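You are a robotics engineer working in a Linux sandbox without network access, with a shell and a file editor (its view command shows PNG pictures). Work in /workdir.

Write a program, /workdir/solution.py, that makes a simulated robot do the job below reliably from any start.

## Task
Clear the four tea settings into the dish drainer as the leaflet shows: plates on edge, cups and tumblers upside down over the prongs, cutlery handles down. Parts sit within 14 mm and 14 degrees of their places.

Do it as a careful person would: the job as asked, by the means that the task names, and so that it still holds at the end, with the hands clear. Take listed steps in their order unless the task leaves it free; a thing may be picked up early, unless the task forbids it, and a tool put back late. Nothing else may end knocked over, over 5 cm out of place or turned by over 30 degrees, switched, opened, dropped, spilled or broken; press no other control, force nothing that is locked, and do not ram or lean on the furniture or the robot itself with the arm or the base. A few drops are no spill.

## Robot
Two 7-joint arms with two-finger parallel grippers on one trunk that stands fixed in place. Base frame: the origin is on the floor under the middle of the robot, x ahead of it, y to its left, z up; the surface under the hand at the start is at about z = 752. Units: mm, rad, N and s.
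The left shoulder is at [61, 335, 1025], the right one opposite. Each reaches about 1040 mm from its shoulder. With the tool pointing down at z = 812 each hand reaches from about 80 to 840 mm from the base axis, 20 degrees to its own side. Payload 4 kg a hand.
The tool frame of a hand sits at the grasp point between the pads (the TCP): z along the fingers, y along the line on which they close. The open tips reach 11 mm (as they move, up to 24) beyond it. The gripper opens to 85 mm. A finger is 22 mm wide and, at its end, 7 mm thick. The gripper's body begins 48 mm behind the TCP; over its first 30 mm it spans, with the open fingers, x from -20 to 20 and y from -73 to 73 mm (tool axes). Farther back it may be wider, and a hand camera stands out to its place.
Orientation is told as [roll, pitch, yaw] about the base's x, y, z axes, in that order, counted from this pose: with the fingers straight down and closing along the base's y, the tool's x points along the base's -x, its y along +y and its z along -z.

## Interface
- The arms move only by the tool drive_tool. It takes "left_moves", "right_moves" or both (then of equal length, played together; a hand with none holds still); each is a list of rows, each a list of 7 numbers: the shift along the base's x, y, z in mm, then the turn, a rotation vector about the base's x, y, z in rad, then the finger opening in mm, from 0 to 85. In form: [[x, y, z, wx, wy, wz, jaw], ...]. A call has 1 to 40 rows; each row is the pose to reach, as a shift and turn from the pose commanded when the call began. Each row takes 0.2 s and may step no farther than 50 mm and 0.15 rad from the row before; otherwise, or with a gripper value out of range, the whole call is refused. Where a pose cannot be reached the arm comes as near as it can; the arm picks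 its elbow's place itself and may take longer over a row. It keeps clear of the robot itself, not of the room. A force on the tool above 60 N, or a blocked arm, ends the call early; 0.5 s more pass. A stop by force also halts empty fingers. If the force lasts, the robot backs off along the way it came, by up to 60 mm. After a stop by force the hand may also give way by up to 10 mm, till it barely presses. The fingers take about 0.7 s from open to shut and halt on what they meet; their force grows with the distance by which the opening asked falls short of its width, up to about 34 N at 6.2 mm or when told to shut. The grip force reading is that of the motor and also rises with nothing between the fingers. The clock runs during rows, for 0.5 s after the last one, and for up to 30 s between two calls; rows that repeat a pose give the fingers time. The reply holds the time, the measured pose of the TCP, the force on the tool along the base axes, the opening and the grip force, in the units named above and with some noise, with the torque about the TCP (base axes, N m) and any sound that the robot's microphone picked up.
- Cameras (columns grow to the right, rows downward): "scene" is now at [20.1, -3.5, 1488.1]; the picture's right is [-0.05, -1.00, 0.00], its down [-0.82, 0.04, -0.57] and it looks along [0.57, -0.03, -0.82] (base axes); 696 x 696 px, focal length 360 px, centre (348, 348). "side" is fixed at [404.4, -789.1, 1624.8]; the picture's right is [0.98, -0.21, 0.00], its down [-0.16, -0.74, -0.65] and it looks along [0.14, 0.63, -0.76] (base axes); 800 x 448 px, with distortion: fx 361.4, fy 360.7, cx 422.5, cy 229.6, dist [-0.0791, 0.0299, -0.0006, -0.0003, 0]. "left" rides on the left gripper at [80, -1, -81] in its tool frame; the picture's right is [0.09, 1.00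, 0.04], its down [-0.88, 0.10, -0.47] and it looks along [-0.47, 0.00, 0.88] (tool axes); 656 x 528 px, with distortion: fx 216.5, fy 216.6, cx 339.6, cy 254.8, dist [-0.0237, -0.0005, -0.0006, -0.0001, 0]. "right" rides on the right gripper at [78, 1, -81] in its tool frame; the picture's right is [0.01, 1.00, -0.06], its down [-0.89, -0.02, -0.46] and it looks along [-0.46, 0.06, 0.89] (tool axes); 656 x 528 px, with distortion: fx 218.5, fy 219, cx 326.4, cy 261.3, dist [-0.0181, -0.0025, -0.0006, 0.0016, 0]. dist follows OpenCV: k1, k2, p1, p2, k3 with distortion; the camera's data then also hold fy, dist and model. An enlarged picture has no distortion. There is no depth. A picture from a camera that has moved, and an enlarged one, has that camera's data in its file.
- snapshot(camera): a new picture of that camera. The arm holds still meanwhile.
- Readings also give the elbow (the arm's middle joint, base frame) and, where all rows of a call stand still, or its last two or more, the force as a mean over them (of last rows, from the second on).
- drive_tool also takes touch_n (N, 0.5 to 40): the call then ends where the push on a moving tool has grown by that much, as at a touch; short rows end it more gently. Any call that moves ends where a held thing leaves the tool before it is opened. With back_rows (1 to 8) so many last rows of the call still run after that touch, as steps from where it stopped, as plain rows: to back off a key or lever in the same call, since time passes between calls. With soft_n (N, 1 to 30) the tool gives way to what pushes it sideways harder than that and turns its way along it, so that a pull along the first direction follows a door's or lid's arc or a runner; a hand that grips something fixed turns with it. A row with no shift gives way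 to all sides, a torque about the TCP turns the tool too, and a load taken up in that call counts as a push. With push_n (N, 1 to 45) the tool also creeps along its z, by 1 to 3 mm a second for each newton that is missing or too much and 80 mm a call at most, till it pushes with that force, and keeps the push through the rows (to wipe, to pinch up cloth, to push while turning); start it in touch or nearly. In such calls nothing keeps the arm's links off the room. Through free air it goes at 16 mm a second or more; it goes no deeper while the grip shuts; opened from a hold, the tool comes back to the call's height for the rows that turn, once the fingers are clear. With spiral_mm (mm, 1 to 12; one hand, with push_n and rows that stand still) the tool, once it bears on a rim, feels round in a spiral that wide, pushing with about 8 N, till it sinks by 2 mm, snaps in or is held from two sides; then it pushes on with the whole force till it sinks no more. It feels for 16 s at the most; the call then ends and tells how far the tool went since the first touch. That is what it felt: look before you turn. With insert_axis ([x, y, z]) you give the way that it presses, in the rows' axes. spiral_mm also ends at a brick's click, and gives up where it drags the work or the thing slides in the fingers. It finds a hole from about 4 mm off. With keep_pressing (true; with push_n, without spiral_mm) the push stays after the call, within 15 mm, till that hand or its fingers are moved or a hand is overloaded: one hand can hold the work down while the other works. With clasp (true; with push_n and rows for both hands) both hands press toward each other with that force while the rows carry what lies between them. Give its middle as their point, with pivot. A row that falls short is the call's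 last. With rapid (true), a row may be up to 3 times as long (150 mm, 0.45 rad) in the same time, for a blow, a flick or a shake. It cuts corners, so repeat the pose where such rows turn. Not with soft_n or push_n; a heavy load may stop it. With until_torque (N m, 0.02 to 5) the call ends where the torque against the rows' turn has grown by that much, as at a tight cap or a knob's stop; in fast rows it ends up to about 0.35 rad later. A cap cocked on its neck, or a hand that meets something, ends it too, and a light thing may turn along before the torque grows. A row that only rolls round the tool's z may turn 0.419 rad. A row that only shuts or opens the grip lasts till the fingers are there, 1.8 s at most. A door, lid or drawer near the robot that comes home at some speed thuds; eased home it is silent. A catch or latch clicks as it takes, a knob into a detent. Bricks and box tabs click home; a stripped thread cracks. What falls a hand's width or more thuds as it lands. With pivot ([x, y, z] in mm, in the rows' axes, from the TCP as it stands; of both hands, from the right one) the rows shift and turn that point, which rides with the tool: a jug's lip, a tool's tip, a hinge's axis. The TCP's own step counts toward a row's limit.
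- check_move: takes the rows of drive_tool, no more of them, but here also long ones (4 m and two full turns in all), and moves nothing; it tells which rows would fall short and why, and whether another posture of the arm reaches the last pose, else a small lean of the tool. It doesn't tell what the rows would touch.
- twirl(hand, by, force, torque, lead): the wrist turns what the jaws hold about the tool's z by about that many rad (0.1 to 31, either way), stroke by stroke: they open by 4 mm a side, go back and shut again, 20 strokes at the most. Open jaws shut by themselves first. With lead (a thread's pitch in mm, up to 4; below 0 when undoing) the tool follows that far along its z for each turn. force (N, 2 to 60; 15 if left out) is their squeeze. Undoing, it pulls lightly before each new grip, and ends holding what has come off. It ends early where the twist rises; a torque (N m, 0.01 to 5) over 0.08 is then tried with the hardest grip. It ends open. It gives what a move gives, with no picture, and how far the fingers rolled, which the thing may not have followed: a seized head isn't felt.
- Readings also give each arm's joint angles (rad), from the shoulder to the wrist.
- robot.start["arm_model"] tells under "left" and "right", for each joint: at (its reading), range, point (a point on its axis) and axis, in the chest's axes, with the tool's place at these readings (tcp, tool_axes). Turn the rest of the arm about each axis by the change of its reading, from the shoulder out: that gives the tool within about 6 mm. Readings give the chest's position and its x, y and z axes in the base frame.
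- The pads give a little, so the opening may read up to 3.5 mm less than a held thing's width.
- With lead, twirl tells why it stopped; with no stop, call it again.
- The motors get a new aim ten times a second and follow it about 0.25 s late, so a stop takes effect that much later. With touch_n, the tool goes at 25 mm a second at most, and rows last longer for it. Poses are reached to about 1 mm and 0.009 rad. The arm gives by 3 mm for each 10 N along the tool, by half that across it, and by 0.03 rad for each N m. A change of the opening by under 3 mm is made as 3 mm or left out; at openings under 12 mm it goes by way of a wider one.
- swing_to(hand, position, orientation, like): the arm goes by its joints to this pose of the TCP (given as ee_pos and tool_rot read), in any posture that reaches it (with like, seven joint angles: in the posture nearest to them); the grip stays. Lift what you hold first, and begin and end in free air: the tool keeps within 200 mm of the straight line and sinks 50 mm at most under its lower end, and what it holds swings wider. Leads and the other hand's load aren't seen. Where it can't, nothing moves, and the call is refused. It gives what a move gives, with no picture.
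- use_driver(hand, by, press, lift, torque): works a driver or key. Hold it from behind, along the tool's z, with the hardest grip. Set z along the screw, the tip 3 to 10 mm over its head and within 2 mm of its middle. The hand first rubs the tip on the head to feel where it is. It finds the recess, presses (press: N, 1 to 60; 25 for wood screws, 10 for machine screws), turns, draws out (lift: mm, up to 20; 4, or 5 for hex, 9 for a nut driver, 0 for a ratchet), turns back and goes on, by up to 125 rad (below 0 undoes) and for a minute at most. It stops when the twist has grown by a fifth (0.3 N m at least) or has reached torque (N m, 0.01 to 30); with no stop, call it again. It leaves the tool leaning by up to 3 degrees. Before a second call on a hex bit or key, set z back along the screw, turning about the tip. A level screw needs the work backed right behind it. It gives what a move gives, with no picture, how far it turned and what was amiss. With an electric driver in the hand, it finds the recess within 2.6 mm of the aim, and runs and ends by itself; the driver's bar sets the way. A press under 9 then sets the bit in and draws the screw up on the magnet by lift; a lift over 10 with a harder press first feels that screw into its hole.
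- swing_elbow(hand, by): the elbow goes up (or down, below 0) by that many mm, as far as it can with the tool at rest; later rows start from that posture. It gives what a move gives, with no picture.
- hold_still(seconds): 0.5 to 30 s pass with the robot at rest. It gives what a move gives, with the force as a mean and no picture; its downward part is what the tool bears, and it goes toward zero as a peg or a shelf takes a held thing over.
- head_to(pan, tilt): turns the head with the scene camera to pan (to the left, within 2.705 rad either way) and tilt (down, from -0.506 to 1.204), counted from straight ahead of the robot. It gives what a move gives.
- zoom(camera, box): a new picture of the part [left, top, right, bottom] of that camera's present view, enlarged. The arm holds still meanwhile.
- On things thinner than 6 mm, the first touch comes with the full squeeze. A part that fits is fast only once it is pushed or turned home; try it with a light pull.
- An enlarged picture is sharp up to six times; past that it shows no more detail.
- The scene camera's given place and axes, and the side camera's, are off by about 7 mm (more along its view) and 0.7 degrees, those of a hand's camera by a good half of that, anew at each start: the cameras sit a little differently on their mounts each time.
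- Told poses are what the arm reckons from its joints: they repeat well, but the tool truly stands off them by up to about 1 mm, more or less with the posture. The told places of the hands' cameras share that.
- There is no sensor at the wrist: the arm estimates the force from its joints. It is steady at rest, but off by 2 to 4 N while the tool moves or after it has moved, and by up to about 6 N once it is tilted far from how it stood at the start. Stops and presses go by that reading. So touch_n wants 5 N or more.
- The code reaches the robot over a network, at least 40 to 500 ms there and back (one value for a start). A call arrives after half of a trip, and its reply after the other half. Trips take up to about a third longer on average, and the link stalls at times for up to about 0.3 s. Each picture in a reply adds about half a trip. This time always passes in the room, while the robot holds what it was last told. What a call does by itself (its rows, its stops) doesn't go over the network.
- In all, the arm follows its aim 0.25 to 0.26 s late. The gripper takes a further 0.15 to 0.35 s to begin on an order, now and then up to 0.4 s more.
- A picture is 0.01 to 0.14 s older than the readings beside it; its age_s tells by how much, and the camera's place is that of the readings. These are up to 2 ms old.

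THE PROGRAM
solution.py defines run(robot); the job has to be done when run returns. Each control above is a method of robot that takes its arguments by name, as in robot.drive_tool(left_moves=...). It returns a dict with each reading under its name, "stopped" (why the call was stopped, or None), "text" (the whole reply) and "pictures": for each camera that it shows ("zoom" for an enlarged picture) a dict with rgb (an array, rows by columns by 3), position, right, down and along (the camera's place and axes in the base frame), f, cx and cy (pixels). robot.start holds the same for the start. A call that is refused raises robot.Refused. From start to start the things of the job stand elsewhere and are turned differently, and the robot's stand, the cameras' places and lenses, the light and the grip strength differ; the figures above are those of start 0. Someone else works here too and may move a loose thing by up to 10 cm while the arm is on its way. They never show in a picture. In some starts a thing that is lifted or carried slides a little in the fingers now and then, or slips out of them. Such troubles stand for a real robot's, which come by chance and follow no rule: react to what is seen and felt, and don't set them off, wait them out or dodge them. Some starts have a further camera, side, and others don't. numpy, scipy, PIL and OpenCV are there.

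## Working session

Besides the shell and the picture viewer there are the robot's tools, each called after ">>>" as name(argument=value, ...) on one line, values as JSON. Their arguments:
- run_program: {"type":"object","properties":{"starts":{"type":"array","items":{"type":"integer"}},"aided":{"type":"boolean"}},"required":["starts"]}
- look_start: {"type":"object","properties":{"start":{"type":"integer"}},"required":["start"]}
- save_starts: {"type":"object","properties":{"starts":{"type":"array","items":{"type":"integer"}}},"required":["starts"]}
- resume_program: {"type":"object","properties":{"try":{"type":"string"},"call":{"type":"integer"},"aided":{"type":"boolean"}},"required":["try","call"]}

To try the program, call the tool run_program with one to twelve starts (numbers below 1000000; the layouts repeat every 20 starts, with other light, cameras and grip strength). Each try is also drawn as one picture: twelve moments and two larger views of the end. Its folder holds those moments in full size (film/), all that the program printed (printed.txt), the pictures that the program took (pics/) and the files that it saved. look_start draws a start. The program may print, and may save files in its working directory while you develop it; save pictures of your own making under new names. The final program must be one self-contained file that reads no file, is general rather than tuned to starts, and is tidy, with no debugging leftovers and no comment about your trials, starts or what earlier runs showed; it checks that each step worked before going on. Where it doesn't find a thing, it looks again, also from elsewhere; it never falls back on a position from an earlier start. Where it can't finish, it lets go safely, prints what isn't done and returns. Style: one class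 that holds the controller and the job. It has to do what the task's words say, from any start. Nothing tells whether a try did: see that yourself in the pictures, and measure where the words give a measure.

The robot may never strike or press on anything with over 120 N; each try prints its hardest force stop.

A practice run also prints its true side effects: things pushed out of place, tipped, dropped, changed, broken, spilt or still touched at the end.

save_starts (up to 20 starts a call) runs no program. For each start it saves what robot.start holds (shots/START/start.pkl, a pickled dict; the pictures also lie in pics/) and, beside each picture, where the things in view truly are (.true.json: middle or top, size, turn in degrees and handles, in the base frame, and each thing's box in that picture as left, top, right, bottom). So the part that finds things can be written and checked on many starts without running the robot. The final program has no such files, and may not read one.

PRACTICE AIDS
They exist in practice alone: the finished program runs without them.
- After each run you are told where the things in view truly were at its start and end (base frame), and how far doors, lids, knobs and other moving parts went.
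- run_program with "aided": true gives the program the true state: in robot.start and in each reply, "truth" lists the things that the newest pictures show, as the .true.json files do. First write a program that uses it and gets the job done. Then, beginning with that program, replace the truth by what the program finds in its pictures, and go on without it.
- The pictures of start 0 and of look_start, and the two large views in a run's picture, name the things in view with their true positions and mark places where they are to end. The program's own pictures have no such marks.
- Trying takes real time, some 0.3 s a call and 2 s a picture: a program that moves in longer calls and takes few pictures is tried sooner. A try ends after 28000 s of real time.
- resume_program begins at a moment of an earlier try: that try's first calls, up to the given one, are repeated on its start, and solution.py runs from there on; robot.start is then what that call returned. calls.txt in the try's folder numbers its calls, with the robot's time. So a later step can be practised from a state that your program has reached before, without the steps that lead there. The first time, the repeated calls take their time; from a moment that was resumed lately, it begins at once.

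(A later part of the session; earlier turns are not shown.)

```bash
cd /workdir && wc -l src/*.py dev/debug.py && cat src/a_head.py
```

```text
  161 src/a_head.py
  399 src/b_arm.py
  201 src/c_see.py
  161 src/d_match.py
  222 src/e_find.py
  277 src/f_handle.py
  194 src/g_place.py
   47 dev/debug.py
 1662 total
"""Clears four tea settings into the dish drainer with two arms.

Lengths are in mm and angles in rad; poses are 4 x 4 matrices in the base frame.
Sizes of the crockery and the drainer are nominal and are multiplied by the scale
measured on the cutlery block. The drainer's own frame lies on the table under its
middle, with u to the right, v away from the robot and z up.
"""
from itertools import product
from types import SimpleNamespace as Record

import cv2
import numpy as np
from scipy import ndimage
from scipy.optimize import least_squares
from scipy.spatial.transform import Rotation

HANDS = ("left", "right")
OTHER = {"left": "right", "right": "left"}
SIDE = {"left": 1.0, "right": -1.0}
EX, EY, EZ = np.eye(3)
DOWN = np.diag([-1.0, 1.0, -1.0])
DEG = np.pi / 180
STRIDE, TWIST = 45.0, 0.13

ROUGH_TABLE = 752.0
HOLE_U = (-177.0, -133.0, -89.0, -45.0)
HOLE_V = {"fork": -61.1, "spoon": -108.9}
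HOLE_RADIUS, HOLE_TOP, HOLE_FLOOR = 8.6, 67.7, 10.0
TRAY = np.array([(-210.0, -143.0, 0.0), (210.0, 143.0, 3.0)])
BLOCK = np.array([(-197.0, -128.0, 0.0), (-26.0, -42.0, HOLE_TOP)])
SLOT_U = (-174.0, -126.4, -78.6, -31.0)
SLOT_V, SLOT_Z, PEG_TOP = 53.2, 90.0, 95.6
PRONG_U = {"tumbler": 48.0, "cup": 138.6}
PRONG_TOP = {"tumbler": 57.0, "cup": 44.0}
PRONG_V = (100.5, 34.0, -33.0, -100.0)
RACK_FLOOR = 10.0

# Crockery: origin under the foot, z to the mouth, x to the handle; circles are (radius, z).
ROUND = {"plate": Record(mouth=(74.5, 16.3), foot=(42.0, 0.0), rings=((70.8, 16.9), (64.7, 16.2))),
         "cup": Record(mouth=(25.1, 53.8), foot=(23.5, 2.0), rings=((23.0, 53.4),)),
         "tumbler": Record(mouth=(23.3, 77.4), foot=(20.8, 2.0), rings=((21.9, 76.8),))}
HANDLE = np.array([(26, 0, 42.7), (30, 0, 42.9), (34.5, 0, 43), (38.5, 0, 41.3), (40.5, 0, 37), (40.5, 0, 31),
                   (40.5, 0, 26), (38.5, 0, 21), (33.5, 0, 17.8), (29.5, 0, 16.8), (25.5, 0, 15.8)])
BRIM_SLOPE = 16.5 * DEG
VESSELS = ("cup", "tumbler")

# Cutlery: origin in the middle, x to the head, z to the hollow side; rows are (x, half width, z).
CUTLERY = {"fork": np.array([(-67.3, 0, -4.9), (-66, 2.7, -5), (-63, 3.9, -5.2), (-54, 3.8, -5.7), (-42, 3.4, -4.8),
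                             (-29, 2.8, -3.1), (-4, 1.9, -0.6), (8, 1.9, 0.1), (12, 2.8, 0), (20, 6.3, -0.8),
                             (26, 8, -2.6), (33, 8.6, -5.2), (41, 8.5, -6.2), (48, 8.3, -4.8), (58, 7.9, 0.6),
                             (67.2, 7.2, 7), (67.3, 0, 7)]),
           "spoon": np.array([(-59.2, 0, -5), (-58.2, 2.6, -5.1), (-55.7, 3.7, -5.4), (-46, 3.6, -5.5), (-26, 2.9, -2.7),
                              (-2, 2, 2.8), (13, 1.8, 5.6), (19.7, 2.6, 5.1), (24.3, 7, 4), (30.3, 10.8, 3.4),
                              (38.3, 12.1, 3.2), (46.3, 10.9, 3.5), (53.3, 7.8, 4.1), (57.8, 3.6, 4.7), (59.2, 0, 4.8)])}
# The back of the spoon's bowl is what this map makes of the unit sphere below z = -0.6.
BOWL = np.array([(23.8, 0, 0, 40.3), (0, 14.8, 0, 0), (0.3, 0, 19.5, 15.3), (0, 0, 0, 1)])
HEIGHT_ON_PLATE = {"fork": 21.3, "spoon": 19.7}
HEIGHT_ON_TABLE = 6.5
OFFSET_IN_HOLE, LEAN_IN_HOLE, PLAY_IN_HOLE = 3.3, 3.5 * DEG, {"fork": 5.0, "spoon": 0.6}

LEAFLET_STEPS = (("spoon", "fork"), ("plate",), ("cup", "tumbler"))
KINDS = sum(LEAFLET_STEPS, ())
SEATED_MM, SEATED_RAD = 12.0, 12.5 * DEG
FOUND, SURE = 0.36, 0.48
TRIES = 8


def unit(v):
    v = np.asarray(v, float)
    return v / np.maximum(np.linalg.norm(v, axis=-1, keepdims=True), 1e-9)


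def turn(axis, angle):
    """Rotation matrices about one axis, for one angle or many."""
    x, y, z = unit(axis)
    k = np.array([[0, -z, y], [z, 0, -x], [-y, x, 0]])
    angle = np.asarray(angle, float)[..., None, None]
    return np.eye(3) + np.sin(angle) * k + (1 - np.cos(angle)) * (k @ k)


def pose(position=(0, 0, 0), rotation=np.eye(3)):
    """One pose, or many from rows of positions and rotations."""
    matrix = np.zeros(np.broadcast_shapes(np.shape(position)[:-1], np.shape(rotation)[:-2]) + (4, 4))
    matrix[..., :3, :3], matrix[..., :3, 3], matrix[..., 3, 3] = rotation, position, 1
    return matrix


def axes(z, x):
    """The rotation with this z axis and an x axis as near to x as can be."""
    z = unit(z)
    y = unit(np.cross(z, x))
    return np.column_stack([np.cross(y, z), y, z])


def moved(poses, shift):
    return pose(poses[..., :3, 3] + shift, poses[..., :3, :3])


def carry(poses, points):
    """Points given in the frame of each pose, in the outer frame."""
    points = np.asarray(points, float)
    if points.ndim == 1:
        return poses[..., :3, :3] @ points + poses[..., :3, 3]
    return points @ np.swapaxes(poses[..., :3, :3], -1, -2) + poses[..., None, :3, 3]


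def difference(start, end):
    """The shift and the rotation vector that lead from one pose to the other."""
    twist = Rotation.from_matrix(end[:3, :3] @ start[:3, :3].T).as_rotvec()
    return np.r_[end[:3, 3] - start[:3, 3], twist]


def nudged(start, change):
    """The inverse of difference."""
    rotation = Rotation.from_rotvec(change[..., 3:]).as_matrix()
    return pose(start[..., :3, 3] + change[..., :3], rotation @ start[..., :3, :3])


def heading(angle):
    return np.stack([np.cos(angle), np.sin(angle), np.zeros_like(angle)], -1)


def middle_of(kind):
    return EZ * ROUND[kind].mouth[1] / 2 if kind in ROUND else np.zeros(3)


def edge_of(kind):
    """Points along one edge of a piece of cutlery."""
    rows = CUTLERY[kind]
    x = np.union1d(rows[:, 0], np.arange(-50.0, 56, 10))
    return np.stack([x, np.interp(x, rows[:, 0], rows[:, 1]), np.interp(x, rows[:, 0], rows[:, 2])], 1)


inverse = np.linalg.inv
length = np.linalg.norm


class Dishwasher:
    """The controller of both arms and the job that they do."""

    def __init__(self, robot):
        self.robot = robot
        self.state = dict(robot.start)
        self.aim = {hand: self.tool(hand) for hand in HANDS}
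        self.jaw = {hand: min(85.0, self.state[hand + "_opening"]) for hand in HANDS}
        self.held = {hand: None for hand in HANDS}
        self.arm = {hand: self.read_arm(hand) for hand in HANDS}
        self.mount = {hand: inverse(self.tool(hand)) @ self.told_pose(robot.start["pictures"][hand])
                      for hand in HANDS}
        self.lens = dict(robot.start["pictures"])
        self.camera_error = {name: np.eye(4) for name in ("scene",) + HANDS}
        self.rack = None
        self.scale = 1.0
        self.table = ROUGH_TABLE
        self.grey = {}
        self.things = [Record(kind=kind, pose=None, last=None, grip=None, width=0.0, place=None, votes=0.0, tries=0)
                       for kind in KINDS for _ in range(4)]
        self.furniture = []
        self.variety = 0.0
        self.random = np.random.default_rng(0)
```

```bash
cd /workdir && cat src/b_arm.py
```

```text
    # ------------------------------------------------------------------ kinematics

    def tool(self, hand):
        rotation = Rotation.from_euler("xyz", self.state[hand + "_tool_rot"]).as_matrix()
        return pose(self.state[hand + "_ee_pos"], rotation @ DOWN)

    def joints(self, hand):
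        return np.array(self.state[hand + "_joint angles"])

    def opening(self, hand):
        return self.state[hand + "_opening"]

    def read_arm(self, hand):
        model = self.robot.start["arm_model"][hand]
        chest = pose(self.state["chest position"], np.transpose(self.state["chest axes"]))
        tool = pose(model["tcp"], Rotation.from_matrix(np.transpose(model["tool_axes"])).as_matrix())
        low, high = np.transpose(model["range"])
        return Record(at=np.array(model["at"]), low=low, high=high, points=carry(chest, model["point"]),
                      axes=unit(model["axis"]) @ chest[:3, :3].T, tool=chest @ tool)

    def forward(self, hand, q):
        """Joint points, joint axes and tool poses for rows of joint angles."""
        arm = self.arm[hand]
        chain = np.tile(np.eye(4), (len(q), 1, 1))
        link = chain.copy()
        points, directions = [], []
        for point, axis, angle in zip(arm.points, arm.axes, (q - arm.at).T):
            points.append(carry(chain, point))
            directions.append(chain[:, :3, :3] @ axis)
            link[:, :3, :3] = turn(axis, angle)
            link[:, :3, 3] = point - link[:, :3, :3] @ point
            chain = chain @ link
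        return np.stack(points, 1), np.stack(directions, 1), chain @ arm.tool

    def solve(self, hand, q, targets, rounds=6, oriented=True):
        """The joint angles near q that reach the targets, and the room left to the joints' ends."""
        q = np.array(q)
        for remaining in range(rounds, -1, -1):
            points, directions, tools = self.forward(hand, q)
            offset = targets[:, :3, :3] @ np.swapaxes(tools[:, :3, :3], 1, 2)
            twist = (offset - np.swapaxes(offset, 1, 2))[:, (2, 0, 1), (1, 2, 0)] / 2
            error = np.concatenate([(targets[:, :3, 3] - tools[:, :3, 3]) / 400, twist * oriented], 1)
            if not remaining:
                break
            levers = np.cross(directions, tools[:, None, :3, 3] - points)
            rates = np.concatenate([levers / 400, directions * oriented], 2)
            normal = np.swapaxes(rates, 1, 2) @ rates + 2e-4 * np.eye(6)
            step = (rates @ np.linalg.solve(normal, error[..., None]))[..., 0]
            q += step / np.maximum(1, np.abs(step).max(1, keepdims=True) / 0.4)
        arm = self.arm[hand]
        room = np.minimum(q - arm.low - [0, 0, 0, 0.2, 0, 0, 0], arm.high - q).min(1)
        return q, np.where(length(error, axis=1) < 2e-3, room, -1.0)

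    def postures(self, hand, targets):
        """Arm postures for each target, over elbow places and both bends of the wrist."""
        arm, side = self.arm[hand], SIDE[hand]
        shoulder = np.r_[arm.points[0, :2], arm.points[1, 2]]
        upper, lower = length(arm.points[3] - arm.points[1]), length(arm.points[5] - arm.points[3])
        wrists = targets[:, :3, 3] - length(arm.tool[:3, 3] - arm.points[5]) * targets[:, :3, 2] - shoulder
        span = length(wrists, axis=1)
        within = np.flatnonzero((span > 250) & (span < upper + lower - 3))
        index, swivel, bend = (a.ravel() for a in np.meshgrid(within, (-0.7, -0.3, 0.1, 0.45, 0.8, 1.15), (1, -1)))
        if not len(index):
            return index, np.zeros((0, 7))
        wrist, span = wrists[index], span[index, None]
        outward = side * unit(np.cross(EZ, wrist))
        upward = side * np.cross(unit(wrist), outward)
        along = (upper ** 2 - lower ** 2 + span ** 2) / (2 * span)
        bulge = np.cos(swivel)[:, None] * upward + np.sin(swivel)[:, None] * outward
        elbow = along * unit(wrist) + np.sqrt(upper ** 2 - along ** 2) * bulge
        frame, angles = np.tile(np.eye(3), (len(index), 1, 1)), []
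        for direction, sign in ((unit(elbow), 1), (unit(wrist - elbow), 1), (targets[index, :3, 2], bend)):
            x, y, z = np.einsum("nij,ni->jn", frame, direction)
            angles += [np.arctan2(sign * y, sign * x), sign * np.arccos(np.clip(z, -1, 1))]
            frame = frame @ turn(EZ, angles[-2]) @ turn(EY, angles[-1])
        x, y, _ = np.einsum("nij,ni->jn", frame, -targets[index, :3, 0])
        seeds = np.stack(angles + [np.arctan2(y, x)], 1) * [-side, 1, side, 1, side, 1, side]
        q, room = self.solve(hand, seeds, targets[index], 4)
        good = room > 0.08
        return index[good], q[good]

    # ------------------------------------------------------------------- clearance

    @staticmethod
    def tip(opening):
        """How far the finger tips reach beyond the TCP at this opening."""
        return np.sqrt(57.5 ** 2 - (opening / 2 - 5.7) ** 2) - 33.0

    def hand_balls(self, hand, opening):
        """Balls (x, y, z, radius) in the tool frame that cover the gripper and the wrist."""
        half, tip = opening / 2, self.tip(opening)
        crank = 0.8 * (1 - opening / 85) - 0.12
        knuckle = np.array([28 + 31.7 * np.cos(crank), -83.5 + 31.7 * np.sin(crank)])
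        joint = np.array([half + 22, tip - 51])
        finger = [(7.5, half + 4, tip - 4, 4), (2.5, half + 4, tip - 4, 4)]
        finger += [(4.5, half + 7, tip - back, 7.5) for back in (13, 23, 33)]
        finger += [(11, half + 9, tip - 45, 9), (11, (half + 22) / 2, (tip - 122) / 2, 9)]
        finger += [(5, *(joint + part * (knuckle - joint)), 10) for part in (0, 0.33, 0.67, 1)]
        balls = [(a * x, b * y, z, r) for x, y, z, r in finger for a in (-1, 1) for b in (-1, 1)]
        balls += [(0, -14, -72, 26), (0, 14, -72, 26), (0, 0, -103, 42), (0, 0, -135, 44), (-35, 0, -110, 22)]
        balls += [(55, y, -152, 22) for y in (-30, 0, 30)]
        balls += [(0, 0, z, 47) for z in (-175, -215, -260, -309)]
        balls.append((*carry(self.mount[hand], (0, 0, -12)), 30))
        return np.array(balls)

    def arm_balls(self, hand, q):
        """Middles of the balls of 55 mm radius that cover the upper arm and the forearm."""
        points = self.forward(hand, q)[0]
        parts = np.linspace(0.2, 1, 5)[None, :, None]
        return np.concatenate([points[:, [a]] + parts * (points[:, [b]] - points[:, [a]])
                               for a, b in ((1, 3), (3, 5))], 1)

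    @staticmethod
    def box(frame, low, high):
        low, high = np.asarray(low, float), np.asarray(high, float)
        return Record(into=inverse(frame @ pose((low + high) / 2)), half=(high - low) / 2)

    @staticmethod
    def ring(frame, inner, outer, low, high):
        return Record(into=inverse(frame @ pose((0, 0, (low + high) / 2))), radius=(inner + outer) / 2,
                      half=np.array([outer - inner, high - low]) / 2)

    @staticmethod
    def gap(points, radii, solids):
        """The least distance between each row of balls and the solids."""
        least = np.full(points.shape[:-2], 200.0)
        for solid in solids:
            local = points @ solid.into[:3, :3].T + solid.into[:3, 3]
            if len(solid.half) == 2:
                local = np.stack([np.hypot(local[..., 0], local[..., 1]) - solid.radius, local[..., 2]], -1)
            outside = length(np.maximum(np.abs(local) - solid.half, 0), axis=-1)
            least = np.minimum(least, (outside - radii).min(-1))
        return least

    def hand_gap(self, hand, poses, opening, solids):
        balls = self.hand_balls(hand, opening)
        return self.gap(carry(poses, balls[:, :3]), balls[:, 3], solids)

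    def solids_of(self, kind, frame):
        if kind == "plate":
            rings, boxes = [(0, 44, 0, 6), (44, 51, 3, 11), (51, 58, 8, 15), (58, 74.7, 13, 18)], []
        elif kind in VESSELS:
            rings = [(0, ROUND[kind].mouth[0] - 0.5, 0, ROUND[kind].mouth[1])]
            boxes = [((20, -3.5, 12), (45, 3.5, 46))] * (kind == "cup")
        else:
            edge = edge_of(kind)
            parts = [np.r_[edge[k:k + 4], edge[k:k + 4] * [1, -1, 1]] for k in range(0, len(edge) - 1, 3)]
            rings, boxes = [], [(part.min(0) - EZ, part.max(0) + EZ) for part in parts]
        return ([self.ring(frame, *self.scale * np.array(ring)) for ring in rings]
                + [self.box(frame, *self.scale * np.array(box)) for box in boxes])

    def rack_solids(self):
        s = self.scale
        boxes = [((-210, -143, 0), (210, 143, RACK_FLOOR)), BLOCK,
                 ((-190, 24, 0), (-15, 83, PEG_TOP)), ((-210, 8, 0), (-4, 98, 31))]
        boxes += [((-210, v - 3, 0), (210, v + 3, 34)) for v in (-140, 140)]
        boxes += [((u - 3, -143, 0), (u + 3, 143, 34)) for u in (-207, 207)]
        boxes += [((u - 2, -102, 0), (u + 2, 102, PRONG_TOP[kind])) for kind, u in PRONG_U.items()]
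        return [self.box(self.rack, s * np.array(low), s * np.array(high)) for low, high in boxes]

    def solids(self, *without):
        """The table and all that stands on it, but for the given things and those in the hands."""
        skipped = [id(thing) for thing in (*without, *self.held.values())]
        solids = self.furniture + [self.box(np.eye(4), (-300, -1500, 0), (2500, 1500, self.table))]
        solids += [] if self.rack is None else self.rack_solids()
        for thing in self.things:
            if id(thing) not in skipped and thing.pose is not None:
                solids += self.solids_of(thing.kind, thing.pose)
        return solids

    def body_balls(self, hand, q, loaded=True):
        """Middles and radii of the balls that cover an arm with its hand and load, for rows of joint angles."""
        balls = self.hand_balls(hand, self.opening(hand))
        if loaded and self.held[hand]:
            balls = np.r_[balls, self.load_balls(self.held[hand])]
        links = self.arm_balls(hand, q)
        points = np.concatenate([carry(self.forward(hand, q)[2], balls[:, :3]), links], 1)
        return points, np.r_[balls[:, 3], np.full(links.shape[1], 55.0)]

    def load_balls(self, thing):
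        if thing.kind == "plate":
            balls = [(*(58 * heading(a) + 10 * EZ), 18) for a in np.arange(12) * 30 * DEG] + [(0, 0, 10, 25)]
        elif thing.kind in VESSELS:
            balls = [(0, 0, z, 31) for z in (18, ROUND[thing.kind].mouth[1] - 18)] + [(30, 0, 28, 18)]
        else:
            balls = [(x, 0, 0, 12) for x in range(-60, 61, 20)]
        balls = self.scale * np.array(balls, float)
        return np.c_[carry(thing.grip, balls[:, :3]), balls[:, 3]]

    def gap_to_other_arm(self, hand, points, radii):
        others, other_radii = self.body_balls(OTHER[hand], self.joints(OTHER[hand])[None])
        large, other_large = radii > 8, other_radii > 8
        apart = length(points[:, large, None] - others[0, other_large], axis=-1)
        return (apart - radii[large, None] - other_radii[other_large]).min((1, 2))

    def path_gaps(self, hand, path):
        """The clearance of an arm with its load at each step of a path of joint angles."""
        points, radii = self.body_balls(hand, path)
        return np.minimum(self.gap(points, radii, self.solids()),
                          self.gap_to_other_arm(hand, points, radii))

    # -------------------------------------------------------------------- planning

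    def strain(self, hand, first, ways):
        """How awkward it is to go each way (a row of poses) from each first posture."""
        q, room, bend, stride = first, np.inf, np.inf, 0.0
        for step in range(ways.shape[1]):
            following, left = self.solve(hand, q, ways[:, step], 6 if step else 1)
            stride = np.maximum(stride, np.abs(following - q).max(1))
            q, room = following, np.minimum(room, left)
            bend = np.minimum(bend, q[:, 5] * np.sign(first[:, 5]))
        gap = self.gap(self.arm_balls(hand, q)[:, :-1], 55.0, self.solids())
        strain = (0.8 * (first[:, 5] < 0) + 12 * np.maximum(0, 0.35 - room) + 6 * np.maximum(0, 0.4 - bend)
                  + 3 * np.maximum(0, 0.3 - first[:, 1]) + 0.5 * np.maximum(0, np.abs(first[:, 2] + 0.5) - 0.5))
        return np.where((room < 0.08) | (gap < 15) | (bend < 0.1) | (stride > 1.2), np.inf, strain)

    def best_postures(self, hand, ways, effort):
        """For each way its best first posture and the cost of taking that up."""
        index, first = self.postures(hand, ways[:, 0])
        costs, best = np.full(len(ways), np.inf), np.zeros((len(ways), 7))
        if len(index):
            change = np.abs(first - self.joints(hand))
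            cost = effort * (0.5 * change.max(1) + 0.1 * change.sum(1)) + self.strain(hand, first, ways[index])
            for k in np.argsort(-cost):
                costs[index[k]], best[index[k]] = cost[k], first[k]
        return best, costs

    def choose(self, hand, ways, costs=0.0, effort=1.0, batch=80):
        """A plan for the cheapest of the ways that the arm can go, or None."""
        ways, costs = np.asarray(ways), costs + self.variety * self.random.random(len(ways))
        order = [k for k in np.argsort(costs, kind="stable") if np.isfinite(costs[k])]
        found = None
        for begin in range(0, len(order), batch):
            part = order[begin:begin + batch]
            if found and found.cost < costs[part[0]] + 0.5:
                break
            q, extra = self.best_postures(hand, ways[part], effort)
            total = extra + costs[part]
            k = int(np.argmin(total))
            if total[k] < (found.cost if found else np.inf):
                found = Record(hand=hand, index=part[k], way=ways[part[k]], q=q[k], cost=total[k])
        return found

    # ---------------------------------------------------------------------- moving

    @staticmethod
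    def steps(start, targets, stride, twist):
        """Poses from start through the targets, no farther apart than stride and twist."""
        poses = []
        for target in targets:
            change = difference(start, target)
            count = int(max(1, np.ceil(length(change[:3]) / stride), np.ceil(length(change[3:]) / twist)))
            poses += [nudged(start, change * k / count) for k in range(1, count + 1)]
            start = target
        return poses

    def note(self, hand, reply, target):
        """Takes in the reply to a move and tells whether the tool got to its target."""
        self.state.update(reply)
        error = difference(self.tool(hand), target)
        arrived = not reply["stopped"] and length(error[:3]) < 6 and length(error[3:]) < 0.05
        self.aim[hand] = target if arrived else self.tool(hand)
        if not arrived or "sound" in reply["text"]: self.log("   short:", hand, reply["stopped"], error.round(2), self.joints(hand), [l for l in reply["text"].split("\n") if not l.startswith(("left_", "right_", "chest", "head"))])  # DEBUG
        thing = self.held[hand]
        if thing:
            thing.pose = self.tool(hand) @ thing.grip
            if self.opening(hand) < max(1.0, thing.width - 12):
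                self.held[hand] = None
                self.forget(thing)
                raise RuntimeError(f"a {thing.kind} slipped out of the {hand} hand")
        return arrived

    def drive(self, hand, *targets, jaw=None, stride=STRIDE, twist=TWIST, rest=0, **options):
        """Moves the tool in straight lines through the targets; tells whether it got there."""
        if jaw is not None:
            self.jaw[hand] = float(np.clip(jaw, 0, 85))
        poses = self.steps(self.aim[hand], targets, stride, twist) + [targets[-1]] * rest
        for begin in range(0, len(poses), 40):
            part = poses[begin:begin + 40]
            rows = [difference(self.aim[hand], step).tolist() + [self.jaw[hand]] for step in part]
            if not self.note(hand, self.robot.drive_tool(**{hand + "_moves": rows}, **options), part[-1]):
                return False
        return True

    def grip(self, hand, *openings, rest=1):
        """Takes the fingers through these openings and returns the one that they end at."""
        openings = [float(np.clip(opening, 0, 85)) for opening in openings]
        self.jaw[hand] = openings[-1]
        rows = [[0.0] * 6 + [opening] for opening in openings + openings[-1:] * rest]
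        self.note(hand, self.robot.drive_tool(**{hand + "_moves": rows}), self.aim[hand])
        return self.opening(hand)

    def swing(self, hand, q):
        target = self.forward(hand, q[None])[2][0]
        rotation = target[:3, :3] @ DOWN
        yaw = np.arctan2(rotation[1, 0], rotation[0, 0])
        rest = turn(EZ, -yaw) @ rotation
        angles = [np.arctan2(-rest[1, 2], rest[1, 1]), np.arctan2(-rest[2, 0], rest[0, 0]), yaw]
        reply = self.robot.swing_to(hand=hand, position=target[:3, 3].tolist(),
                                    orientation=[float(a) for a in angles], like=q.tolist())
        return self.note(hand, reply, target)

    def follow(self, hand, poses):
        """The joint angles with which the arm would follow these poses, or None where it could not."""
        path = [self.joints(hand)]
        for step in poses:
            q, room = self.solve(hand, path[-1][None], step[None], 3)
            if room[0] < 0.05 or np.abs(q[0] - path[-1]).max() > 0.4:
                return None
            path.append(q[0])

    def is_clear(self, hand, path, wanted):
        """Whether a path keeps the wanted clearance, or near its ends at least the one that they have."""
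        gaps = self.path_gaps(hand, path)
        gone = np.r_[0, np.cumsum(np.abs(np.diff(path, axis=0)).max(1))]
        needed = np.minimum(gaps[0] - 2 + 25 * gone, gaps[-1] - 2 + 25 * (gone[-1] - gone))
        return bool(np.all(gaps >= np.minimum(needed, wanted)))

    @staticmethod
    def blend(start, end):
        return np.linspace(start, end, int(np.abs(end - start).max() / 0.07) + 4)

    def paths(self, hand, goal):
        """Paths of joint angles to a posture, first with the TCP on a straight line, then on higher arches."""
        plain = self.blend(self.joints(hand), goal)
        tools = self.forward(hand, plain)[2]
        part = np.linspace(0, 1, len(plain))[:, None]
        line = tools[0, :3, 3] + part * (tools[-1, :3, 3] - tools[0, :3, 3])
        arch = np.minimum(1, 3.5 * np.minimum(part, 1 - part))
        inward = np.r_[480, SIDE[hand] * 330, 0] - line.mean(0) * [1, 1, 0]
        for bulge in [h * EZ for h in (0, 50, 110)] + [h * EZ + inward for h in (60, 140, 240)]:
            tools[:, :3, 3] = line + arch * bulge
            path, room = self.solve(hand, plain, tools, 8, oriented=False)
            if room[1:-1].min() > min(0.03, room[0] - 0.03):
                yield path
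        yield plain

    def can_swing(self, hand, start, end, wanted):
        path = self.blend(start, end)
        points = self.forward(hand, path)[2][:, :3, 3]
        line = np.linspace(points[0], points[-1], len(points))
        return (length(points - line, axis=1).max() < 120 and points[:, 2].min() > line[:, 2].min() - 30
                and self.is_clear(hand, path, wanted))

    def driven_way(self, plan, path, wanted):
        """Poses along a path by which the arm can be driven into a posture fit for the plan, or None."""
        hand = plan.hand
        tools = self.forward(hand, path)[2]
        marks = [self.aim[hand]]
        for here, following in zip(tools[1:], tools[2:]):
            change = difference(marks[-1], following)
            if length(change[:3]) > STRIDE or length(change[3:]) > TWIST:
                marks.append(here)
        marks = marks[1:] + [plan.way[0]]
        driven = self.follow(hand, self.steps(self.aim[hand], marks, STRIDE, TWIST))
        if driven is None or np.abs(driven[:, 5]).min() < 0.25 or np.abs(driven[-1] - plan.q).max() > 0.9:
            return None
        reached, planned = self.strain(hand, np.array([driven[-1], plan.q]), np.array([plan.way] * 2))
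        return marks if reached < planned + 0.4 and self.is_clear(hand, driven, wanted) else None

    def swing_along(self, hand, path, wanted):
        at, last = 0, len(path) - 1
        farthest = last
        while at < last:
            ahead = range(farthest, at, -3)
            to = next((k for k in ahead if self.can_swing(hand, path[at], path[k], wanted - 5)), ahead[-1])
            try:
                if not self.swing(hand, path[to]):
                    return False
                at, farthest = to, last
            except self.robot.Refused:
                if to - at < 2:
                    return False
                farthest = (at + to) // 2
        return True

    def travel(self, plan, meeting=False):
        """Takes the arm through free air to the beginning of a planned way; the other arm makes room."""
        hand = plan.hand
        if not meeting:
            passing = self.body_balls(hand, next(self.paths(hand, plan.q)))
            gaps = self.gap_to_other_arm(hand, *passing)
            if gaps[-1] < 90 or gaps.min() < min(50, gaps[0] - 5):
                self.park(OTHER[hand])
        for wanted in (30, 30, 15, 8):
            path = next((p for p in self.paths(hand, plan.q) if self.is_clear(hand, p, wanted)), None)
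            if path is not None:
                marks = self.driven_way(plan, path, wanted)
                if self.drive(hand, *marks) if marks else self.swing_along(hand, path, wanted):
                    return
        raise RuntimeError(f"the {hand} arm finds no free way")

    def park(self, hand, place=(400, 360)):
        """Takes the hand up and out to its own side."""
        position = (place[0], SIDE[hand] * place[1], self.table + 270)
        ways = pose(position, turn(EZ, np.arange(0, 360, 20) * DEG) @ DOWN)[:, None]
        self.travel(self.choose(hand, ways), meeting=True)
```

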